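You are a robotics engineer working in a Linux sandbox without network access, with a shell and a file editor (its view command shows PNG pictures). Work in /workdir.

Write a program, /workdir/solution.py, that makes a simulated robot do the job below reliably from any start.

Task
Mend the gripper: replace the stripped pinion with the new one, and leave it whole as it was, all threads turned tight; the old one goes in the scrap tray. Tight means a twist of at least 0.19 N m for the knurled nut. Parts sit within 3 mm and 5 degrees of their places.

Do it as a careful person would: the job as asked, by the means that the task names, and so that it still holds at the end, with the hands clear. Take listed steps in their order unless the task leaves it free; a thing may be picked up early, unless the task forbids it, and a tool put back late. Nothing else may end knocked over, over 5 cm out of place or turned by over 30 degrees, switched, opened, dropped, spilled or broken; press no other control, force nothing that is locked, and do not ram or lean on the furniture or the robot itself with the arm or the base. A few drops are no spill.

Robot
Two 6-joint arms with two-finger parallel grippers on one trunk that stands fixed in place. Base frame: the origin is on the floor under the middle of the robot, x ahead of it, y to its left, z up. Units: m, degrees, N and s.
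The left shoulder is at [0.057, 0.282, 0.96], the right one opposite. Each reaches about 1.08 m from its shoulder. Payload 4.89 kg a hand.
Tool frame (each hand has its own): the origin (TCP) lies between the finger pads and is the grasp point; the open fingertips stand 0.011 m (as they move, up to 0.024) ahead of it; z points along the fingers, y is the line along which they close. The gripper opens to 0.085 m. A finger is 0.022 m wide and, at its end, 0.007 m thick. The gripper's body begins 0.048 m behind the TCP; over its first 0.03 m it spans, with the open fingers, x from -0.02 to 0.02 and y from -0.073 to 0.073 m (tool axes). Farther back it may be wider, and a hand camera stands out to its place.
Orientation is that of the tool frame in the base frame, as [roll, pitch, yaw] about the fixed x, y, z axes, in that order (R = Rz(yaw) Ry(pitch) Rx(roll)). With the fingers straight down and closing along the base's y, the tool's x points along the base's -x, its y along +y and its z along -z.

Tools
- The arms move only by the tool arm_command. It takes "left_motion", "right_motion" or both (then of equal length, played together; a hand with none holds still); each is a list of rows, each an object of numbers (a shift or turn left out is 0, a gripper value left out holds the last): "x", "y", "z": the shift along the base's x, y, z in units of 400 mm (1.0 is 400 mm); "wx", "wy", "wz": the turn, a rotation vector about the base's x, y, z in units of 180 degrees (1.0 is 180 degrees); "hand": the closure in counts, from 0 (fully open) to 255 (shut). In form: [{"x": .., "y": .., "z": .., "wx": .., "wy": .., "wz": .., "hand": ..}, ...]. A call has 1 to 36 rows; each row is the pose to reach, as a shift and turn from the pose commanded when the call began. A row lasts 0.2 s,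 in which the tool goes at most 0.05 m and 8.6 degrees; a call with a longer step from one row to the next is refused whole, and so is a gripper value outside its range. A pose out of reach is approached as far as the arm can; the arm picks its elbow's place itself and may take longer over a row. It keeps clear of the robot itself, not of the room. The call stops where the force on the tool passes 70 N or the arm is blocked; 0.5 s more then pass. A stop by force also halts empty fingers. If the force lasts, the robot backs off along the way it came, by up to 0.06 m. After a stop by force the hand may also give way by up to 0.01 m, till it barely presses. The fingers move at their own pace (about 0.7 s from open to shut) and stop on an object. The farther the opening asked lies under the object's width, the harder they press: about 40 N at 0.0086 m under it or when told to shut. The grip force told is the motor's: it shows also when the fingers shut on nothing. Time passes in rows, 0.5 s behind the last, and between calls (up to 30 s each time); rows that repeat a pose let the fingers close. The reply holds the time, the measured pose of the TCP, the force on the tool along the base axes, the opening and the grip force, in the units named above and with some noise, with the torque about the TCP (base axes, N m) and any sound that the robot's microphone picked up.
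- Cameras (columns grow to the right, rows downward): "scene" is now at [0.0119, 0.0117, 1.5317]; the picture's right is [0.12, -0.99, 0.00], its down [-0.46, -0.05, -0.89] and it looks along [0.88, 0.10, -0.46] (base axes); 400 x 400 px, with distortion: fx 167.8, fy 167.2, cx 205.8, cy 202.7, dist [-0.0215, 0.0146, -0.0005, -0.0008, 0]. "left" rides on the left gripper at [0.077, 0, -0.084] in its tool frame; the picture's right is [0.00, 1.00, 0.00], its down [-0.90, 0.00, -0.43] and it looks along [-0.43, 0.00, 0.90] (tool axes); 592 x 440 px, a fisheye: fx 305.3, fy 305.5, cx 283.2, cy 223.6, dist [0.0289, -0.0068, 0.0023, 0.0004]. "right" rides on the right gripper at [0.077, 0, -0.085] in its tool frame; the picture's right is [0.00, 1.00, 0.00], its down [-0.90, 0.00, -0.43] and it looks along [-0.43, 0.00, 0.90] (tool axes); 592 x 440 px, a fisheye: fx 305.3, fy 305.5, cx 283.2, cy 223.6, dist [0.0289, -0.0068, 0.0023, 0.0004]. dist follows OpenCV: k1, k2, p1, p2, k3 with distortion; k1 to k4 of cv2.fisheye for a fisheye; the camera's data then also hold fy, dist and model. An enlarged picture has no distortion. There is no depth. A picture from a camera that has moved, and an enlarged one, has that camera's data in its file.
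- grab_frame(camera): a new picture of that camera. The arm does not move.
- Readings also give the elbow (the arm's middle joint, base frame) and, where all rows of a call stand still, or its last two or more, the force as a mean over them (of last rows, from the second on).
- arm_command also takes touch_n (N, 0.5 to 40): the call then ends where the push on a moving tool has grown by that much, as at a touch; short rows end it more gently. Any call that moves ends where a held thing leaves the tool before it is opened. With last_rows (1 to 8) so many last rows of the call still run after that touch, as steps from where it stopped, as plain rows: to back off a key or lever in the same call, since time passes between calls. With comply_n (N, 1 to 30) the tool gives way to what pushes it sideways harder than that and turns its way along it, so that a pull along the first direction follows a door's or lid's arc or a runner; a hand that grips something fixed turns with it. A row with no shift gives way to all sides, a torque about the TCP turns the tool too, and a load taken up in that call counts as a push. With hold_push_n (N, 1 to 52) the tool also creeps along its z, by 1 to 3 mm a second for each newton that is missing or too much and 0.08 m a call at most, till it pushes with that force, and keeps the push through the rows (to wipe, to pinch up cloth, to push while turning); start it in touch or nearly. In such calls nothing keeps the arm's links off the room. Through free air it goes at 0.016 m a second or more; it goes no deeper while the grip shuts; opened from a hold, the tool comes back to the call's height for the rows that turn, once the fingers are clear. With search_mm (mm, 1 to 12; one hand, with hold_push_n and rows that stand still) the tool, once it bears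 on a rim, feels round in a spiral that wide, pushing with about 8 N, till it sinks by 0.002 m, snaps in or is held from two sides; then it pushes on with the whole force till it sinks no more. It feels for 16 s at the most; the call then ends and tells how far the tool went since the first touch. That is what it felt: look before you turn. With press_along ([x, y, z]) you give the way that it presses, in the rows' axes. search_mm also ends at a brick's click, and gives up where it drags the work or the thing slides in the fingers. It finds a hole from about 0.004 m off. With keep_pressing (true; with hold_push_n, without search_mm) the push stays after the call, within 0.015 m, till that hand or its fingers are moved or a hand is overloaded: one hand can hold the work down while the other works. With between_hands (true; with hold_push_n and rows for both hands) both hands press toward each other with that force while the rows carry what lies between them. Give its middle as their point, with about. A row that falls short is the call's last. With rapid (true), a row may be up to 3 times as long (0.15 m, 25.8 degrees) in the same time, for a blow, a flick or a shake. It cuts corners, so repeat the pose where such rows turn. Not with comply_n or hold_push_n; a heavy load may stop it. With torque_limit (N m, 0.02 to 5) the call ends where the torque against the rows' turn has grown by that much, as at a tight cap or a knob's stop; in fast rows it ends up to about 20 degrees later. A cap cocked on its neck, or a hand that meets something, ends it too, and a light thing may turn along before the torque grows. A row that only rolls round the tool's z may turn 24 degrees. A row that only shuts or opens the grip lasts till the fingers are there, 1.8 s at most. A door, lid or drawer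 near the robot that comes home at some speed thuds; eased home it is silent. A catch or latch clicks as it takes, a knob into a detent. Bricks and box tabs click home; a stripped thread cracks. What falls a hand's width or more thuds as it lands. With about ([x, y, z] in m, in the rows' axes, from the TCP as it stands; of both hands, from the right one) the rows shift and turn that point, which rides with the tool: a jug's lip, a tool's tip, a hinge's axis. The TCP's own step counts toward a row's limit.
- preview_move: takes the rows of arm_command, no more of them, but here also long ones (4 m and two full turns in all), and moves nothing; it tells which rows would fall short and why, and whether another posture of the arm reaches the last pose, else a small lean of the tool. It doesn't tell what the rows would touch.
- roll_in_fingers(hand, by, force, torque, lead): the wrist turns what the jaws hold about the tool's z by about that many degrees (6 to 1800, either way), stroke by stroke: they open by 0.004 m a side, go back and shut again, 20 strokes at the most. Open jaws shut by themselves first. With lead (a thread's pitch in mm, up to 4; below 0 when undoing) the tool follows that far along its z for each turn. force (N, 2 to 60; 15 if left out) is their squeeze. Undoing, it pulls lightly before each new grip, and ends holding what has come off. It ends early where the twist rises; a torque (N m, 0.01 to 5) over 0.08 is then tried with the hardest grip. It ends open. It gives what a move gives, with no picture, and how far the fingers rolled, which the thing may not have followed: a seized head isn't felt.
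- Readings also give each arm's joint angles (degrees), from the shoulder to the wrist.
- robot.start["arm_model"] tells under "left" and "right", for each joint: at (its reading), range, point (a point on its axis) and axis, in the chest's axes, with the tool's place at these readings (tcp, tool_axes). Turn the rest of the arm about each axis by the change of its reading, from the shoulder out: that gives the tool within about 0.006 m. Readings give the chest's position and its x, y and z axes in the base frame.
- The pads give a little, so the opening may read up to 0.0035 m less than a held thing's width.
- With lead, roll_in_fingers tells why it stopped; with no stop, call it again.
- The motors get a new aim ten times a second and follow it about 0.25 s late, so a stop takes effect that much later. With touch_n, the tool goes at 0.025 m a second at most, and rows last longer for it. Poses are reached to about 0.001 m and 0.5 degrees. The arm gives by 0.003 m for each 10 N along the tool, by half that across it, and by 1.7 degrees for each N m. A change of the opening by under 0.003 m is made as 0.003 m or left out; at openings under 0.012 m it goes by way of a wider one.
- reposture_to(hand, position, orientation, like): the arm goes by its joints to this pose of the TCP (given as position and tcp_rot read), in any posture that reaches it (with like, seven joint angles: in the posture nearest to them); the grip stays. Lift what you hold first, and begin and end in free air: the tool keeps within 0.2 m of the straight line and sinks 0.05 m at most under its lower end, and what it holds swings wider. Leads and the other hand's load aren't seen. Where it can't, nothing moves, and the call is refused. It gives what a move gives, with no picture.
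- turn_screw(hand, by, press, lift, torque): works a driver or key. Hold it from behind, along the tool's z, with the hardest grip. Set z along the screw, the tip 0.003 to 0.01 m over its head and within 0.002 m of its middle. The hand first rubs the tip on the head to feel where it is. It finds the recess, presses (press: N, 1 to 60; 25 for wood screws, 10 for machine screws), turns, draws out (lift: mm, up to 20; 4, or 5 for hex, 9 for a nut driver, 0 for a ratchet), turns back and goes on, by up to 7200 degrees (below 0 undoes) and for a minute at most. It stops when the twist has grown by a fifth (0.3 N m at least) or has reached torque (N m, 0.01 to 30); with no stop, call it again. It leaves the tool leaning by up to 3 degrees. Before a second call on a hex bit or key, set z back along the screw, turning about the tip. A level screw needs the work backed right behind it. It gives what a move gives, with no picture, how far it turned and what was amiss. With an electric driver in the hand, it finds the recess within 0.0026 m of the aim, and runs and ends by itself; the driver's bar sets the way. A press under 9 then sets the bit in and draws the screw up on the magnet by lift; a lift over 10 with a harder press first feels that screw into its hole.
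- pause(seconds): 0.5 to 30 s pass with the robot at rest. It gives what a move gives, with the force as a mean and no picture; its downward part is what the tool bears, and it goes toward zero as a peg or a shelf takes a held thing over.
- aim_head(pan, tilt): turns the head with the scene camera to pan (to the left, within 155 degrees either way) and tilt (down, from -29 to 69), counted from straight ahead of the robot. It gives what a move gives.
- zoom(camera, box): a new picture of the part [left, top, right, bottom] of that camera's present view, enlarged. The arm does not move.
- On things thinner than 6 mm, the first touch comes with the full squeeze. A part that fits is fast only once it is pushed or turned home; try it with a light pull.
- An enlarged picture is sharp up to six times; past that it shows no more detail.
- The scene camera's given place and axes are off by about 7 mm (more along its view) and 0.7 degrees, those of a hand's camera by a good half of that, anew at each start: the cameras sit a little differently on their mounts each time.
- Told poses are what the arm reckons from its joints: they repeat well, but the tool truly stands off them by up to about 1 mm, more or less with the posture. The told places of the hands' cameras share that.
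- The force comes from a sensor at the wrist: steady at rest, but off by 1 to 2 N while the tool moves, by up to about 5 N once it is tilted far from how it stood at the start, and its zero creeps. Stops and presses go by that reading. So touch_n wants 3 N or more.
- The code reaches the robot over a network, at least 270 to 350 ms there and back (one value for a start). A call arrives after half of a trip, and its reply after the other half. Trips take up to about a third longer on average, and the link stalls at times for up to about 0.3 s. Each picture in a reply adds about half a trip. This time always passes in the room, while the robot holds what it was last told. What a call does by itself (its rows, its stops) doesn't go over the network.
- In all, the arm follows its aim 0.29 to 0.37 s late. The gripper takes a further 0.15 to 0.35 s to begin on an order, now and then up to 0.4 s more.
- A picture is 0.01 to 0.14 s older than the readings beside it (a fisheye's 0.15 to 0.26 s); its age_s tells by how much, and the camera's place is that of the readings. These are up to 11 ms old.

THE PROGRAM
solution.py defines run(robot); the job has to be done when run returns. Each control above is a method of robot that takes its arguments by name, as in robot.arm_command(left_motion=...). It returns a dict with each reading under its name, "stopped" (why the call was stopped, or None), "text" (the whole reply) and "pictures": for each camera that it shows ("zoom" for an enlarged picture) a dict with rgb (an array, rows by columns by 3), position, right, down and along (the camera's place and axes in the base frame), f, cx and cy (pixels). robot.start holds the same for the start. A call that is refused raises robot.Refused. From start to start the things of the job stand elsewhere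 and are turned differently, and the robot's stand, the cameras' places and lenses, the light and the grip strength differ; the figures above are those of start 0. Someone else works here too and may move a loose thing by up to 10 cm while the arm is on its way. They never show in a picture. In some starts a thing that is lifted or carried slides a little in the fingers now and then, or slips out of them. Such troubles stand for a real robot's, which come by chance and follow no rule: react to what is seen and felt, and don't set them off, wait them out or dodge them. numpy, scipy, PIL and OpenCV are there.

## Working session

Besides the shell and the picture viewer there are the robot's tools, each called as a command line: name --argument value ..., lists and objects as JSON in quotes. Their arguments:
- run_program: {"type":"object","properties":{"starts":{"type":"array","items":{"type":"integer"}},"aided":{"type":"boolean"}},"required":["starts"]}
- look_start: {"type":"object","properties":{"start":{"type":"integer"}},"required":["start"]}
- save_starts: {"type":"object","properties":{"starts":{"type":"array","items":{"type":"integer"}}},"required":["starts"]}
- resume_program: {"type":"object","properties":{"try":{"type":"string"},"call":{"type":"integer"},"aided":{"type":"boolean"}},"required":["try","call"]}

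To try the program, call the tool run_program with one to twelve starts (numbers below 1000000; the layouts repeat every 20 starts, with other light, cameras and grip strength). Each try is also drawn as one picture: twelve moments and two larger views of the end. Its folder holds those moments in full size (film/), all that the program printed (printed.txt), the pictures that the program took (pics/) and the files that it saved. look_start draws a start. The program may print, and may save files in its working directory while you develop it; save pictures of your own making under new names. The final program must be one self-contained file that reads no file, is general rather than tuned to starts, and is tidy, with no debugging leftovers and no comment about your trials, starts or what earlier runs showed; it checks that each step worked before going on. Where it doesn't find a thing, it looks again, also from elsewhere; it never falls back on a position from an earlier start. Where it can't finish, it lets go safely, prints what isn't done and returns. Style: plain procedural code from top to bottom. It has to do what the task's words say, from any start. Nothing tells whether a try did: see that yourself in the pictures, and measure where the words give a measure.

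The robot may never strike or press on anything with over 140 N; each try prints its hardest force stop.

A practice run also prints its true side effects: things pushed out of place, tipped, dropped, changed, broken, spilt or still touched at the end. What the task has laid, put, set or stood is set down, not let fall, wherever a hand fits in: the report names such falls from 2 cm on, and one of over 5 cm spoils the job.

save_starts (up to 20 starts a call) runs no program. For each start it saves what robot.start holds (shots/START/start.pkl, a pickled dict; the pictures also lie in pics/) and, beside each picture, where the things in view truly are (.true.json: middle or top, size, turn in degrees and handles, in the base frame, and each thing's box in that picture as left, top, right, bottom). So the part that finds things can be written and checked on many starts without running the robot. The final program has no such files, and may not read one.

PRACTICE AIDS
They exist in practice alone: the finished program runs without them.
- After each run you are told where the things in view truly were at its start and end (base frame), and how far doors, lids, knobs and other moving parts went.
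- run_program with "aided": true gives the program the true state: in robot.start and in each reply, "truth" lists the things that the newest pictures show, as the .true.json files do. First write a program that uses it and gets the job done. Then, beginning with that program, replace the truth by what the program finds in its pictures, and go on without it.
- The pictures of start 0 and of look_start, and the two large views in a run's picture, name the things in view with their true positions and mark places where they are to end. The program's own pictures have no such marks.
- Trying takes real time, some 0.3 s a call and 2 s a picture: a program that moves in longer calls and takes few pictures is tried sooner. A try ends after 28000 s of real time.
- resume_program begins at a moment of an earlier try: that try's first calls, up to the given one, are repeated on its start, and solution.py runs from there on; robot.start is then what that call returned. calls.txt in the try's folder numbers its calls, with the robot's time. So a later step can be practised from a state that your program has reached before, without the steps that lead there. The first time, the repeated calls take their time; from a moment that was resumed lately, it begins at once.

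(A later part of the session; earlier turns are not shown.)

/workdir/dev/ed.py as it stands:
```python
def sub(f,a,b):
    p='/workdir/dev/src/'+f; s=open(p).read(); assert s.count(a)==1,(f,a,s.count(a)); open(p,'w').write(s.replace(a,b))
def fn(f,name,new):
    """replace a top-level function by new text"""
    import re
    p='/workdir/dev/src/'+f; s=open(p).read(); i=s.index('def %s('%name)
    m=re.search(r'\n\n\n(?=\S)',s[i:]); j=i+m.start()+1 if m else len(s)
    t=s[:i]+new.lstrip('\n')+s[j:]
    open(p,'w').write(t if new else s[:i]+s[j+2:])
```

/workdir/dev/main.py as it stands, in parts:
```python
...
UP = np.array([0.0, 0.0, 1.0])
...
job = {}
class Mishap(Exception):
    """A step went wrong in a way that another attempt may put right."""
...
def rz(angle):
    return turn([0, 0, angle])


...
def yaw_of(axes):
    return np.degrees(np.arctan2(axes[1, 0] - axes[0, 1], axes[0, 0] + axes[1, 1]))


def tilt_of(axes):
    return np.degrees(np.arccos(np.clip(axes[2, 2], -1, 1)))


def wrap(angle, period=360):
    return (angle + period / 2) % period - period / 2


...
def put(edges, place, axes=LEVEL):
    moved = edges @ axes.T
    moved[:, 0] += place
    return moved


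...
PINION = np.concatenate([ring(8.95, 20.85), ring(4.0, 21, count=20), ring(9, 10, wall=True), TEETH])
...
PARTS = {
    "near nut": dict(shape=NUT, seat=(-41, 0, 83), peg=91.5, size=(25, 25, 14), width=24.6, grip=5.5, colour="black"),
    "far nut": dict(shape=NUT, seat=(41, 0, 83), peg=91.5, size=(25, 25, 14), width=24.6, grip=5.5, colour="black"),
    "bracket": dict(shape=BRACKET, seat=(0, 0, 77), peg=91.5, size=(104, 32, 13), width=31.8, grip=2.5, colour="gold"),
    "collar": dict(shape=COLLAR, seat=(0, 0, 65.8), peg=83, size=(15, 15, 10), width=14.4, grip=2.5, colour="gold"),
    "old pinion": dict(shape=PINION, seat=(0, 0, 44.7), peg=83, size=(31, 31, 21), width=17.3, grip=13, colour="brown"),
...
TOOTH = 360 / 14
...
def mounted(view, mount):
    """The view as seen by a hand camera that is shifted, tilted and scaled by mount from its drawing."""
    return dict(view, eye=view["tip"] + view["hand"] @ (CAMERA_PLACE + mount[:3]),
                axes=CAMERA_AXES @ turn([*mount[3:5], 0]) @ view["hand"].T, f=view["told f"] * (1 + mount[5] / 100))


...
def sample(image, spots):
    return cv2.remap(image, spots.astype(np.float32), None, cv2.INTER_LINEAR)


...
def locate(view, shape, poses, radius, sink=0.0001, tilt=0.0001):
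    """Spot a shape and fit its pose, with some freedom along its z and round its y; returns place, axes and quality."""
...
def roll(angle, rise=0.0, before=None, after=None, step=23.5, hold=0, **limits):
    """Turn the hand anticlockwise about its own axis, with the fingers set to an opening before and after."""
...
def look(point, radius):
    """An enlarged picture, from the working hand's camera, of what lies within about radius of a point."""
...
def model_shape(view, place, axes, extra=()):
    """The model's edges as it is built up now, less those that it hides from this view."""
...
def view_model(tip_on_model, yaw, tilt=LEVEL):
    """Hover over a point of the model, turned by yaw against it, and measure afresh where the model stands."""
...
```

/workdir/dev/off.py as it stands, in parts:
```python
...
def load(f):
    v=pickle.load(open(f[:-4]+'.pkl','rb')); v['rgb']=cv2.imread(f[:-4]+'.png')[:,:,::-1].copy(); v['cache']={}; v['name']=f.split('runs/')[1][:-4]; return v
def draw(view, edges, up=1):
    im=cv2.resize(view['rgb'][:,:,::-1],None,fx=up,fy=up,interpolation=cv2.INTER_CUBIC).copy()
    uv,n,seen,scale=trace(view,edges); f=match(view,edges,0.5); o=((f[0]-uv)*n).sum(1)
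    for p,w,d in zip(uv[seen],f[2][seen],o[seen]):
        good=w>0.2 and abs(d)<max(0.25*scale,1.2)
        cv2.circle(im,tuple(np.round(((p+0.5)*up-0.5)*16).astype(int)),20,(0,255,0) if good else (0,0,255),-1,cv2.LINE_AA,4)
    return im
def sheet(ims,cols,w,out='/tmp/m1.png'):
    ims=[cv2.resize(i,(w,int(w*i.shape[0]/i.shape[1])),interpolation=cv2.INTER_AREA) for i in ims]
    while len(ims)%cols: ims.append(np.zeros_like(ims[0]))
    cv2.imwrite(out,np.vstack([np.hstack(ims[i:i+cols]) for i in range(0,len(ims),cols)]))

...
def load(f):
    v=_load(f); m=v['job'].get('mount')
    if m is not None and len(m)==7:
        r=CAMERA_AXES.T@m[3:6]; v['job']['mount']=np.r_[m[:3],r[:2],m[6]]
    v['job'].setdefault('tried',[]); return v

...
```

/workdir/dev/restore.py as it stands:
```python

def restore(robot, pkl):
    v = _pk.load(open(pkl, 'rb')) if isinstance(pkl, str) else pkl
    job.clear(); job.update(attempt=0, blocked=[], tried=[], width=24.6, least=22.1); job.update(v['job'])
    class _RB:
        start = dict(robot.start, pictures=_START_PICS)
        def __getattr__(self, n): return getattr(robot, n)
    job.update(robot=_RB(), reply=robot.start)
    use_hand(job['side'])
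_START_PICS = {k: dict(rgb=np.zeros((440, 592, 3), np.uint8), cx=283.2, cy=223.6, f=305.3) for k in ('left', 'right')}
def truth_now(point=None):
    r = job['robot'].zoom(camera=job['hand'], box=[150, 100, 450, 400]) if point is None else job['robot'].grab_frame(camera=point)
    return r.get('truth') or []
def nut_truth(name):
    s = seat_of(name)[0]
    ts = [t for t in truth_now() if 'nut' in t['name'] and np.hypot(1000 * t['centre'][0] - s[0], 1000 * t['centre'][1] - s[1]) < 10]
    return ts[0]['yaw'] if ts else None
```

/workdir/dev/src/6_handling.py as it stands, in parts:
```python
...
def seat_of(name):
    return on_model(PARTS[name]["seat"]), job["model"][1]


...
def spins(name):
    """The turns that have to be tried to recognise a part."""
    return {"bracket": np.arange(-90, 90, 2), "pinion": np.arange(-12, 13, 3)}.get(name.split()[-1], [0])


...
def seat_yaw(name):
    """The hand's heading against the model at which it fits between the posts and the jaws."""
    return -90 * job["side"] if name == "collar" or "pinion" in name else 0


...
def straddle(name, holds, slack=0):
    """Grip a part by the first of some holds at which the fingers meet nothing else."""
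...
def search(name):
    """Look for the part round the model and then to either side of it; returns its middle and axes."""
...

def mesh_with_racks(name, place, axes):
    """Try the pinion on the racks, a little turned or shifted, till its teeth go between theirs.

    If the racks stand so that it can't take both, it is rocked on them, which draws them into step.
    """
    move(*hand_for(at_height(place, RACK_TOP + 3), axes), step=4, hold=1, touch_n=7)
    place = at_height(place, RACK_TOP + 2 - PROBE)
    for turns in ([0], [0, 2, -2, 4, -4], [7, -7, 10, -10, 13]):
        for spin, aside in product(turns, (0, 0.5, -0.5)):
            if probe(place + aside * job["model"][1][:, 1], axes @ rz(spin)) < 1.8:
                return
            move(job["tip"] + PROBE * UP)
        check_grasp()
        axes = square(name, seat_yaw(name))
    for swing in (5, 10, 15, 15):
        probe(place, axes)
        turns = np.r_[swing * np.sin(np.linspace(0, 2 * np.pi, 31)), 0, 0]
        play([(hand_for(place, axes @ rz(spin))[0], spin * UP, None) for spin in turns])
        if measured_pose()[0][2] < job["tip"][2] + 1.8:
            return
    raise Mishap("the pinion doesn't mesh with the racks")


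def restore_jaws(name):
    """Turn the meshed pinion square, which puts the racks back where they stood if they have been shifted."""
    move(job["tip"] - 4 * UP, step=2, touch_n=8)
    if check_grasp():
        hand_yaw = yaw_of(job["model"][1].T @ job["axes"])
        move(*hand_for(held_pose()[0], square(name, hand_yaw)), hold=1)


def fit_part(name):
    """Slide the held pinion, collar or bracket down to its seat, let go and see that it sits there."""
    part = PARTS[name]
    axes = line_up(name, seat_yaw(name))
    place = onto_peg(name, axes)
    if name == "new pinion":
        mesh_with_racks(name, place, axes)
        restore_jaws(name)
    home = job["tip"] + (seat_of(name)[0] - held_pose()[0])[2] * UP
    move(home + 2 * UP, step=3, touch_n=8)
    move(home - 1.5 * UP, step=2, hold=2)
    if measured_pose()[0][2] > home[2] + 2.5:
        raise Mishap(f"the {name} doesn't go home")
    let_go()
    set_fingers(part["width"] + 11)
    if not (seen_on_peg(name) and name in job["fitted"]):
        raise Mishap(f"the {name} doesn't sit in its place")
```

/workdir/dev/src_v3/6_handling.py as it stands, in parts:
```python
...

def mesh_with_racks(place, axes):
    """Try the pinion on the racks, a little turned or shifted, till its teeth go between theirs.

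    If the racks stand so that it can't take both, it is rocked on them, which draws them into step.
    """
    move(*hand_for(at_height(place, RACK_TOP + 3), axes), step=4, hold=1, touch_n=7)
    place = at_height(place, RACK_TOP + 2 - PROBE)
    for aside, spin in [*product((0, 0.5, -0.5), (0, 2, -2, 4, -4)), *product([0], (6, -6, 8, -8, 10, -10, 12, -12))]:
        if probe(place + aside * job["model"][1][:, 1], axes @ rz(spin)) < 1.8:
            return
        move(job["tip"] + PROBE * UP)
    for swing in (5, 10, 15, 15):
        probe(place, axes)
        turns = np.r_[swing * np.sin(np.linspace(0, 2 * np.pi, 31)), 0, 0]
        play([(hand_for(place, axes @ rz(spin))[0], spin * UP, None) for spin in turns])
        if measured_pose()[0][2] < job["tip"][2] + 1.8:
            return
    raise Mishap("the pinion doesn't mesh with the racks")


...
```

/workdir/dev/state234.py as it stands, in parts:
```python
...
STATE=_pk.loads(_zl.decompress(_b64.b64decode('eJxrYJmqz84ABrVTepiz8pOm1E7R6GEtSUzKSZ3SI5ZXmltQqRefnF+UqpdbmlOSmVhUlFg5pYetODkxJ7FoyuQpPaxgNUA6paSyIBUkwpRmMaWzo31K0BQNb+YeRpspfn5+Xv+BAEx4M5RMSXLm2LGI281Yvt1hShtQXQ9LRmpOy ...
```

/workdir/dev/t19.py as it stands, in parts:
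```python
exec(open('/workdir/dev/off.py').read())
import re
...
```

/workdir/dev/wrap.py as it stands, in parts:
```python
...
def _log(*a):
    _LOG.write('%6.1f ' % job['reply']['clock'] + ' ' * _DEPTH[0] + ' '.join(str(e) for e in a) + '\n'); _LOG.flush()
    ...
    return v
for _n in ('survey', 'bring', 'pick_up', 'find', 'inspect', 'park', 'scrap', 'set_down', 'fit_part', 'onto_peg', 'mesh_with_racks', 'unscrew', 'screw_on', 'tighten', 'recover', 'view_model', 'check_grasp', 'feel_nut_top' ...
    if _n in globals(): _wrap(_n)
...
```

```bash
cd /workdir; cat > dev/mesh.sh <<'EOF'
#!/bin/bash
awk '/> mesh_with/{p=1} /> bring\(collar/{exit} p' /workdir/runs/$1/log.txt | grep -E "T (rack|new)|< probe|< check_grasp|< locate|\. mesh_with_racks 33|restore_jaws" | sed -E 's/ +/ /g; s/, /,/g; s/< locate\((v[0-9a-z_]+).*\) = /< locate \1 /; s/^ ?[0-9.]+ //; s/< probe\(\[[0-9.]+,//; s/,79[0-9.]+\]//; s/T rack jaw //' | uniq | cut -c1-100 | paste - - - -
EOF
chmod +x dev/mesh.sh; dev/mesh.sh $(ls runs | tail -1)
```

```text
50.05,R(-51.4,0.0)) = 3.3	50.55,R(-51.4,0.0)) = 3.5	49.55,R(-51.4,0.0)) = 3.5	[884,60,817] yaw -90.0 tilt 1
[870,39,817] yaw 90.0 tilt 1	T new pinion [877,50,808] yaw -161.0 tilt 0	< locate(v001_check_grasp,arr(240,3,3),(([876.83,49.54,R(-63.5,0.1)),([876.83,49.54,796.89],R(-60.5,	< check_grasp = False
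50.05,R(-51.4,0.0)) = 3.4	50.55,R(-51.4,0.0)) = 3.3	49.55,R(-51.4,0.0)) = 3.39	50.05,R(-49.4,0.0)) = 3.3
50.55,R(-49.4,0.0)) = 3.1	49.55,R(-49.4,0.0)) = 2.8	50.05,R(-53.4,0.0)) = 3.19	50.55,R(-53.4,0.0)) = 3.19
49.55,R(-53.4,0.0)) = 3.19	50.05,R(-47.4,0.0)) = 2.89	50.55,R(-47.4,0.0)) = 2.79	49.55,R(-47.4,0.0)) = 2.59
50.05,R(-55.4,0.0)) = 2.89	50.55,R(-55.4,0.0)) = 2.89	49.55,R(-55.4,0.0)) = 2.99	[885,60,817] yaw -90.0 tilt 1
[870,39,817] yaw 90.0 tilt 1	T new pinion [877,50,808] yaw -165.0 tilt 0	< locate(v002_check_grasp,arr(240,3,3),(([876.6,50.25,R(-67.0,0.0)),([876.6,50.25,797.38],R(-64.0,0.	< check_grasp = False
50.05,R(-44.4,0.0)) = 2.69	50.55,R(-44.4,0.0)) = 2.5	49.55,R(-44.4,0.0)) = 2.69	50.05,R(-58.4,0.0)) = 2.79
50.55,R(-58.4,0.0)) = 2.89	49.55,R(-58.4,0.0)) = 2.89	50.05,R(-41.4,0.0)) = 2.89	50.55,R(-41.4,0.0)) = 2.89
49.55,R(-41.4,0.0)) = 2.99	50.05,R(-61.4,0.0)) = 2.89	50.55,R(-61.4,0.0)) = 2.79	49.55,R(-61.4,0.0)) = 2.79
50.05,R(-38.4,0.0)) = 2.69	50.55,R(-38.4,0.0)) = 2.89	49.55,R(-38.4,0.0)) = 2.89	[885,60,817] yaw -90.0 tilt 1
[870,39,817] yaw 90.0 tilt 1	T new pinion [877,50,808] yaw -149.0 tilt 0	< locate(v003_check_grasp,arr(240,3,3),(([876.74,49.64,R(-50.4,0.1)),([876.74,49.64,797.28],R(-47.4,	< check_grasp = True
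50.05,R(-51.4,0.0)) = 2.99	50.05,R(-51.4,0.0)) = 2.4	50.05,R(-51.4,0.0)) = 2.39	. restore_jaws 2 [876.8,50.1,802.7] e [0.0,-0.4,-0.3] R(-87.3,13.7) j6 -75 F [0.2,-0.6,0.3] Tz 0.0 w
[885,60,817] yaw -90.0 tilt 1	[869,40,817] yaw 90.0 tilt 1	T new pinion [877,50 yaw -155.0 tilt 1	< locate(v004_check_grasp,arr(240,3,3),(([876.85,49.58,787.11],R(-63.2,0.3)),([876.85,49.58,787.11],
< check_grasp = False	[885,60,817] yaw -90.0 tilt 1	[869,40,817] yaw 90.0 tilt 1	T new pinion [877,50 yaw -155.0 tilt 0
< locate v005_view_model ([876.89,49.78,739.9],R(0.0,0.0),0.616)	[885,60,817] yaw -90.0 tilt 1	[869,40,817] yaw 90.0 tilt 1	T new pinion [877,50 yaw -155.0 tilt 0
< locate v006_seen_on_peg ([876.83,50.15,784.6],R(-0.6,0.0),0.835)			
```

```bash
cd /workdir; grep "locate(v00._check" runs/038_start234/log.txt | sed -E 's/.*\) = //'; grep "locate(v038" runs/037_start234/log.txt | sed -E 's/.*\) = //'; cd dev; cat > t20.py <<'EOF'
exec(open('/workdir/dev/off.py').read())
ims=[]
for f in ['../runs/037_start234/v038_check_grasp.png']+sorted(glob.glob('../runs/038_start234/v00?_check_grasp.png')):
    v=load(f); job.clear(); job.update(v['job']); v=mounted(v,job['mount'])
    offset,rel=job['grasp']; place,axes=v['tip']+v['hand']@offset, v['hand']@rel
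    poses=[(place+dz*UP,axes@rz(s)) for s in range(-12,13,3) for dz in (-3,-2,-1,0,1,2,3)]
    seen,sa,q=locate(v,PINION,poses,4,tilt=2,sink=1)
    t=[t for t in v['truth'] if t['name']=='new pinion'][0]
    print(f[-22:],(seen-place).round(2),round(tilt_of(axes.T@sa),1),round(wrap(yaw_of(sa),TOOTH),1),'true',round(wrap(t['yaw'],TOOTH),1),t['tilt'],round(q,2),v['width'], 'z pred',(place[2]+10.5).round(1),'true',t['centre'])
    ims.append(draw(v,put(PINION,seen,sa)))
sheet(ims[:3]+ims[4:],4,375)
EOF
python3 t20.py
```

```text
 517.9   < locate(v001_check_grasp,arr(240, 3, 3),(([876.83,49.54,796.89],R(-63.5,0.1)),([876.83,49.54,796.89],R(-60.5,0.1)),([876.83,49.54,796.89],R(-57.5,0.1)),([876.83,49.54,796.89],R(-54.5,0.1)),..9),4){'tilt': '2'} = ([878.36,46.93,796.9],R(-66.1,0.9),0.411)
 582.4   < locate(v002_check_grasp,arr(240, 3, 3),(([876.6,50.25,797.38],R(-67.0,0.0)),([876.6,50.25,797.38],R(-64.0,0.0)),([876.6,50.25,797.38],R(-61.0,0.0)),([876.6,50.25,797.38],R(-58.0,0.0)),..9),4){'tilt': '2'} = ([877.63,47.97,797.38],R(-55.2,0.1),0.495)
 648.3   < locate(v003_check_grasp,arr(240, 3, 3),(([876.74,49.64,797.28],R(-50.4,0.1)),([876.74,49.64,797.28],R(-47.4,0.1)),([876.74,49.64,797.28],R(-44.4,0.1)),([876.74,49.64,797.28],R(-41.4,0.1)),..9),4){'tilt': '2'} = ([877.06,48.72,797.28],R(-45.4,0.1),0.509)
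 682.2  < locate(v004_check_grasp,arr(240, 3, 3),(([876.85,49.58,787.11],R(-63.2,0.3)),([876.85,49.58,787.11],R(-60.2,0.3)),([876.85,49.58,787.11],R(-57.2,0.3)),([876.85,49.58,787.11],R(-54.2,0.3)),..9),4){'tilt': '2'} = ([873.01,51.74,787.11],R(-42.5,1.1),0.169)
 494.2    < locate(v038_check_grasp,arr(240, 3, 3),(([876.04,50.32,859.29],R(-59.0,0.1)),([876.04,50.32,859.29],R(-56.0,0.1)),([876.04,50.32,859.29],R(-53.0,0.1)),([876.04,50.32,859.29],R(-50.0,0.1)),..9),4){'tilt': '2'} = ([876.39,49.53,859.3],R(-46.6,0.5),0.702)
4/v038_check_grasp.png [ 0.49 -3.08 -1.76] 1.4 4.8 true 4.3 0 0.72 17.3 z pred 869.8 true [0.876, 0.05, 0.87]
4/v001_check_grasp.png [ 1.6  -6.46 -2.81] 1.7 -5.7 true -6.7 0 0.43 16.7 z pred 807.4 true [0.877, 0.05, 0.808]
4/v002_check_grasp.png [ 1.25 -0.58  1.6 ] 0.4 -3.9 true -10.7 0 0.48 16.7 z pred 807.9 true [0.877, 0.05, 0.808]
4/v003_check_grasp.png [-0.56  2.36  2.42] 1.8 6.2 true 5.3 0 0.51 16.7 z pred 807.8 true [0.877, 0.05, 0.808]
4/v004_check_grasp.png [-3.8  -7.06  1.65] 2.6 -12.4 true -0.7 1 0.2 16.299999999999997 z pred 797.6 true [0.877, 0.05, 0.799]
```

View /tmp/m1.png

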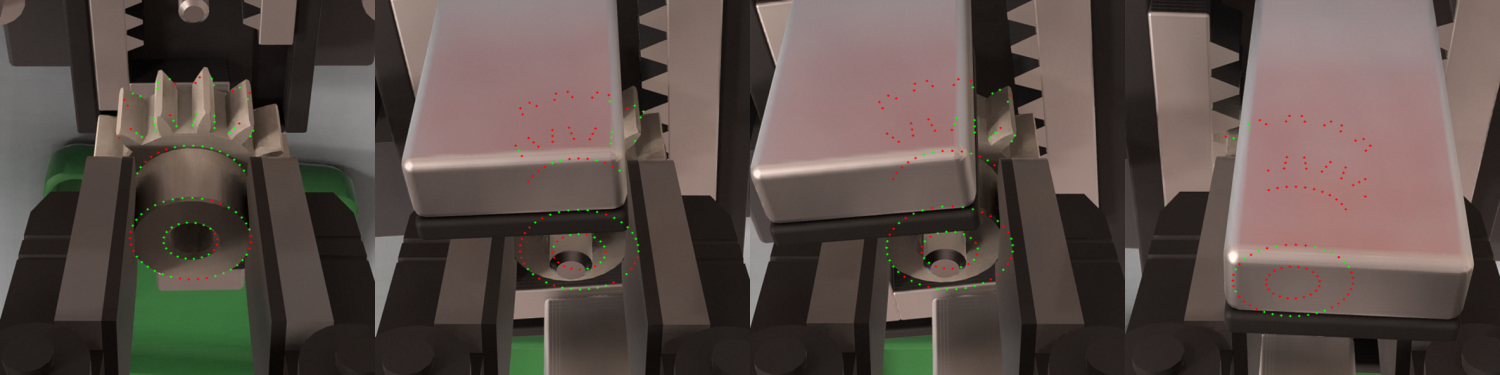

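```bash
cd /workdir/dev; cat > /tmp/e.py <<'EOF'
import sys,re; sys.path.insert(0,'/workdir/dev')
from ed import *
F='6_handling.py'
old=open('/workdir/runs/037_start234/solution.py').read()
def get(name):
    i=old.index('def %s('%name); j=i+re.search(r'\n\n\n(?=\S)',old[i:]).start()+1; return old[i:j]
fn(F,'square','')
fn(F,'line_up',get('line_up'))
fn(F,'mesh_with_racks',get('mesh_with_racks'))
fn(F,'restore_jaws','''
def restore_jaws(name):
    """Turn the seated pinion square if meshing has left it turned, which puts the racks back where they stood."""
    part = PARTS[name]
    for _ in range(3):
        seat, axes = seat_of(name)
        poses = [(seat, axes @ rz(spin)) for spin in spins(name)]
        _, seen, quality = locate(look(seat + 12 * UP, 34), PINION, poses, 1.2)
        error = wrap(yaw_of(axes.T @ seen), TOOTH)
        if quality < 0.5 or abs(error) < 4:
            return
        straddle(name, [(seat + part["grip"] * UP, axes @ rz(seat_yaw(name) + error / 2), part["width"])])
        roll(-error, step=3, hold=1, after=part["width"] + 11)
        view_model(part["seat"], seat_yaw(name))
''')
sub(F,'''        mesh_with_racks(name, place, axes)
        restore_jaws(name)
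''','''        mesh_with_racks(place, axes)
''')
sub(F,'''        raise Mishap(f"the {name} doesn't sit in its place")
''','''        raise Mishap(f"the {name} doesn't sit in its place")
    if name == "new pinion":
        restore_jaws(name)
''')
EOF
python3 /tmp/e.py && python3 mkstate.py ../runs/037_start234/v040_seen_on_peg.pkl state234.py && cat > x8.py <<'EOF'
def run(robot):
    restore(robot, STATE)
    try:
        name = 'new pinion'; job['loose'].pop(name, None); job['fitted'].add(name)
        _log('> mesh_with')
        restore_jaws(name)
    except Exception:
        _log(_tb.format_exc()); print(_tb.format_exc()[-900:])
EOF
sed -i "s/'straddle', 'look_over')/'straddle', 'look_over', 'restore_jaws')/" wrap.py
./build.sh dev restore.py state234.py x8.py; diff <(sed -n '/^def probe/,/^def nut_yaw/p' main.py) <(sed -n '/^def probe/,/^def nut_yaw/p' ../runs/037_start234/solution.py) | wc -l; t=$(grep "LOOK v040" ../runs/037_start234/log.txt | awk '{print $1}'); awk -v t=$t '$2>=t && $2<t+2' ../runs/037_start234/calls.txt; grep -h "locate(v..._seen_on_peg,arr(240" ../runs/03[1257]*/log.txt | sed -E 's/.*R\(([-0-9.]+),0.0\),[0-9.]+\)$/\1/' | sort -n | tr '\n' ' '
```

```text
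{'held': None, 'fitted': set(), 'side': 1} ['near nut', 'far nut', 'bracket', 'collar', 'old pinion', 'new pinion']
1387 main.py
19
290 634.2 s arm_command
291 634.5 s zoom
292 635.0 s zoom
-8.7 -2.3 -1.7 -1.2 -1.2 -1.1 -1.1 -0.9 -0.8 -0.8 -0.7 -0.7 -0.7 -0.6 -0.5 -0.4 -0.3 -0.3 -0.2 -0.2 -0.1 -0.1 0.1 0.1 0.1 0.1 0.1 0.1 0.2 0.2 0.3 0.3 0.4 0.4 0.4 0.4 0.5 0.7 0.8 0.8 1.1 1.2 1.6 1.8 2.0 2.0 2.2 
```

resume_program --try "037_start234" --call 292 --aided true

```text
start 234: the program ran to its end; ended at 649 s after 9 calls; force stops 0; side effects: none; picture: runs/039_start234/film.png
truly, at the start (base frame, m): rack jaw middle [0.884, 0.06, 0.817], turned -90.0 degrees; rack jaw middle [0.87, 0.04, 0.817], turned 90.0 degrees; new pinion middle [0.875, -0.126, 0.754], turned -97.0 degrees; shaft bracket middle [0.877, 0.05, 0.823], turned -90.0 degrees; knurled nut middle [0.836, 0.05, 0.83], turned -90.0 degrees; stripped pinion middle [0.877, 0.049, 0.795], turned 0.0 degrees; grip scrap top [0.877, 0.24, 0.744], turned -90.0 degrees; planet gear middle [0.827, -0.267, 0.755], turned -90.0 degrees; planet gear middle [0.907, -0.267, 0.755], turned -90.0 degrees; hand knob middle [0.82, -0.465, 0.758], turned 0.0 degrees; spares tray middle [0.875, -0.126, 0.749], turned -97.0 degrees; ring gear board middle [0.907, -0.365, 0.744], turned -90.0 degrees; motor driver middle [0.822, 0.425, 0.758], turned -90.0 degrees; ring gear middle [0.935, -0.412, 0.755], turned -90.0 degrees; planet gear middle [0.987, -0.267, 0.755], turned -90.0 degrees; range sensor middle [0.892, 0.38, 0.763], turned -90.0 degrees
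truly, at the end (base frame, m): rack jaw middle [0.885, 0.06, 0.817], turned -90.0 degrees; rack jaw middle [0.869, 0.04, 0.817], turned 90.0 degrees; new pinion middle [0.877, 0.05, 0.795], turned -155.0 degrees; brass collar middle [0.798, 0.11, 0.745], turned 0.0 degrees; shaft bracket middle [0.754, 0.191, 0.746], turned 180.0 degrees; knurled nut middle [0.779, 0.006, 0.747], turned 146.0 degrees; knurled nut middle [0.783, 0.059, 0.747], turned 127.0 degrees; stripped pinion middle [0.867, 0.233, 0.754], turned 77.0 degrees; grip scrap top [0.877, 0.24, 0.744], turned -90.0 degrees; gripper body middle [0.877, 0.05, 0.785], turned -90.0 degrees; leaflet middle [1.096, 0.062, 0.873], turned -83.0 degrees; spares tray middle [0.875, -0.126, 0.749], turned -97.0 degrees; scrap tray middle [0.877, 0.24, 0.749], turned -90.0 degrees; planet gear middle [0.907, -0.267, 0.755], turned -90.0 degrees; planet gear middle [0.827, -0.267, 0.755], turned -90.0 degrees; range sensor middle [0.892, 0.38, 0.763], turned -90.0 degrees
```

```bash
cd /workdir; sed -E 's/ +/ /g; s/, /,/g; s/< locate\((v[0-9a-z_]+).*\) = /< locate \1 /' runs/$(ls runs | tail -1)/log.txt | grep -E "T (rack|new)|locate| \. " | cut -c1-130
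```

```text
 635.0 T rack jaw [885,58,817] yaw -90.0 tilt 1
 635.0 T rack jaw [869,42,817] yaw 90.0 tilt 1
 635.0 T new pinion [877,50,795] yaw -163.0 tilt 0
 635.0 < locate v001_restore_jaws ([876.33,50.1,784.6],R(-8.6,0.0),0.895)
 638.9 . straddle 6 [876.7,50.2,820.3] e [-0.1,0.3,0.7] R(-94.1,0.2) j6 -78 F [-0.4,0.2,0.3] Tz 0.01 w 27.9 g 0.0 
 641.0 . straddle 6 [877.1,50.2,798.1] e [0.2,0.3,0.5] R(-94.1,0.1) j6 -78 F [-0.3,0.4,0.3] Tz 0.02 w 27.9 g 0.1 
 643.0 . squeeze 2 [877.1,50.2,798.3] e [0.2,0.3,0.7] R(-94.1,0.1) j6 -78 F [-0.34,0.17,0.49] Tz 0.01 w 16.7 g 19.8 
 645.3 . restore_jaws 5 [877.0,50.3,798.3] e [0.2,0.4,0.7] R(-85.4,0.2) j6 -70 F [-0.62,0.27,0.49] Tz 0.01 w 27.9 g 0.0 
 646.9 . rise 3 [877.4,49.7,875.0] e [0.6,-0.2,0.1] R(-85.4,0.1) j6 -70 F [-0.5,-0.2,-0.3] Tz -0.03 w 27.9 g 0.0 
 648.2 . travel 2 [877.3,49.7,875.3] e [0.4,-0.2,0.4] R(-90.0,0.1) j6 -74 F [-0.7,0.1,-0.2] Tz -0.02 w 27.9 g 0.0 
 648.2 T rack jaw [885,60,817] yaw -90.0 tilt 1
 648.2 T rack jaw [869,40,817] yaw 90.0 tilt 1
 648.2 T new pinion [877,50,795] yaw -155.0 tilt 0
 648.2 < locate v002_view_model ([876.82,49.79,739.9],R(-0.0,0.0),0.623)
 648.2 T rack jaw [885,60,817] yaw -90.0 tilt 1
 648.2 T rack jaw [869,40,817] yaw 90.0 tilt 1
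 648.2 T new pinion [877,50,795] yaw -155.0 tilt 0
 648.2 < locate v003_restore_jaws ([877.03,49.84,784.6],R(-0.3,0.0),0.842)
```

```bash
cd /workdir/dev; cat > t21.py <<'EOF'
exec(open('/workdir/dev/off.py').read())
import random, multiprocessing as mp
def one(f):
    cv2.setNumThreads(1)
    v=load(f); job.clear(); job.update(v['job']); v=mounted(v,job['mount']); place,axes=job['model']
    def q(p,a):
        return locate(v,model_shape(v,p,a),[(p,a@rz(y)) for y in (-2,-1,0,1,2)],5)
    good=q(place,axes); bad=[]
    rng=np.random.default_rng(1)
    for d in ((7.5,0),(-7.5,0),(0,7.5),(0,-7.5),(12,3),(-4,20)):
        r=q(place+[*d,0],axes)
        if np.linalg.norm(r[0]-good[0])>1.2: bad.append(r[2])
    return good[2],max(bad,default=0),f
fs=sorted(glob.glob('../runs/03[1257]_*/v*_view_model.png')); random.seed(1)
fs=random.sample(fs,110)+glob.glob('../runs/031_start60/v*_view_model.png')+glob.glob('../runs/037_start234/v*_view_model.png')
with mp.Pool(2) as p: R=p.map(one,fs)
print('true ',np.percentile([r[0] for r in R],[0,2,10,50]).round(2)); print('false',np.percentile([r[1] for r in R],[50,90,98,100]).round(2))
R.sort(); ims=[]
for r in R[:3]:
    print(r); v=load(r[2]); job.clear(); job.update(v['job']); v=mounted(v,job['mount']); place,axes=job['model']
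    p,a,_=locate(v,model_shape(v,place,axes),[(place,axes)],5); ims.append(draw(v,put(model_shape(v,p,a),p,a)))
sheet(ims,3,500)
EOF
python3 t21.py
```

```text
true  [0.59 0.64 0.75 0.85]
false [0.55 0.73 0.78 0.84]
(np.float64(0.5904761904761905), np.float64(0.4084507042253521), '../runs/031_start60/v034_view_model.png')
(np.float64(0.6037735849056604), np.float64(0.45023696682464454), '../runs/031_start60/v032_view_model.png')
(np.float64(0.6355140186915887), np.float64(0.3875598086124402), '../runs/031_start60/v029_view_model.png')
```

View /tmp/m1.png

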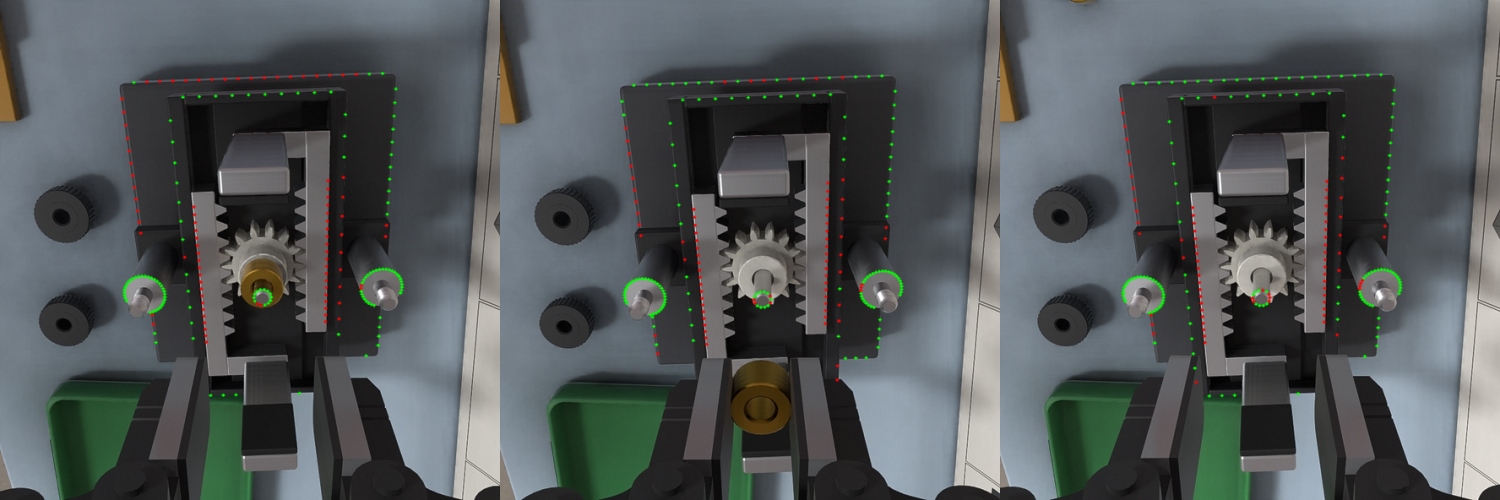

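```bash
cd /workdir/dev; ls; wc -l src/*.py; cat build.sh; awk 'length>120' src/*.py
```

```text
base.py
build.sh
ctx.sh
e1.py
e2.py
e3.py
e4.py
e5.py
e6.py
e7.py
e8.py
e9.py
ed.py
final_v1.py
g4.py
g5.py
g6.py
geo1.py
geo2.py
geo3.py
hs.sh
main.py
margins.py
mesh.sh
mkstate.py
mont.py
mounts.pkl
mounts2.pkl
moves.py
off.py
parts
restore.py
rs.sh
show.sh
sim
src
src_v1
src_v2
src_v3
state1.py
state110.py
state110b.py
state110n.py
state219.py
state234.py
state42.py
sum.sh
t1.py
t10.py
t11.py
t12.py
t13.py
t14.py
t15.py
t16.py
t17.py
t18.py
t19.py
t2.py
t20.py
t21.py
t3.py
t4.py
t5.py
t6.py
t7.py
t8.py
t9.py
tr0.py
tr1.py
tz.py
vis0.py
wrap.py
x1.py
x2.py
x3.py
x4.py
x5.py
x6.py
x7.py
x8.py
   88 src/1_head.py
   54 src/2_shapes.py
  195 src/3_vision.py
  142 src/4_motion.py
  189 src/5_seeing.py
  457 src/6_handling.py
  108 src/7_nuts.py
  154 src/8_job.py
 1387 total
#!/bin/bash
# build.sh final | build.sh dev [extra files]
cd /workdir/dev
cat src/[1-9]*.py > main.py
if [ "$1" = final ]; then cp main.py ../solution.py; else shift; cat main.py wrap.py "$@" > ../solution.py; fi
python3 -m py_compile ../solution.py && python3 -m pyflakes main.py 2>/dev/null; wc -l main.py
```

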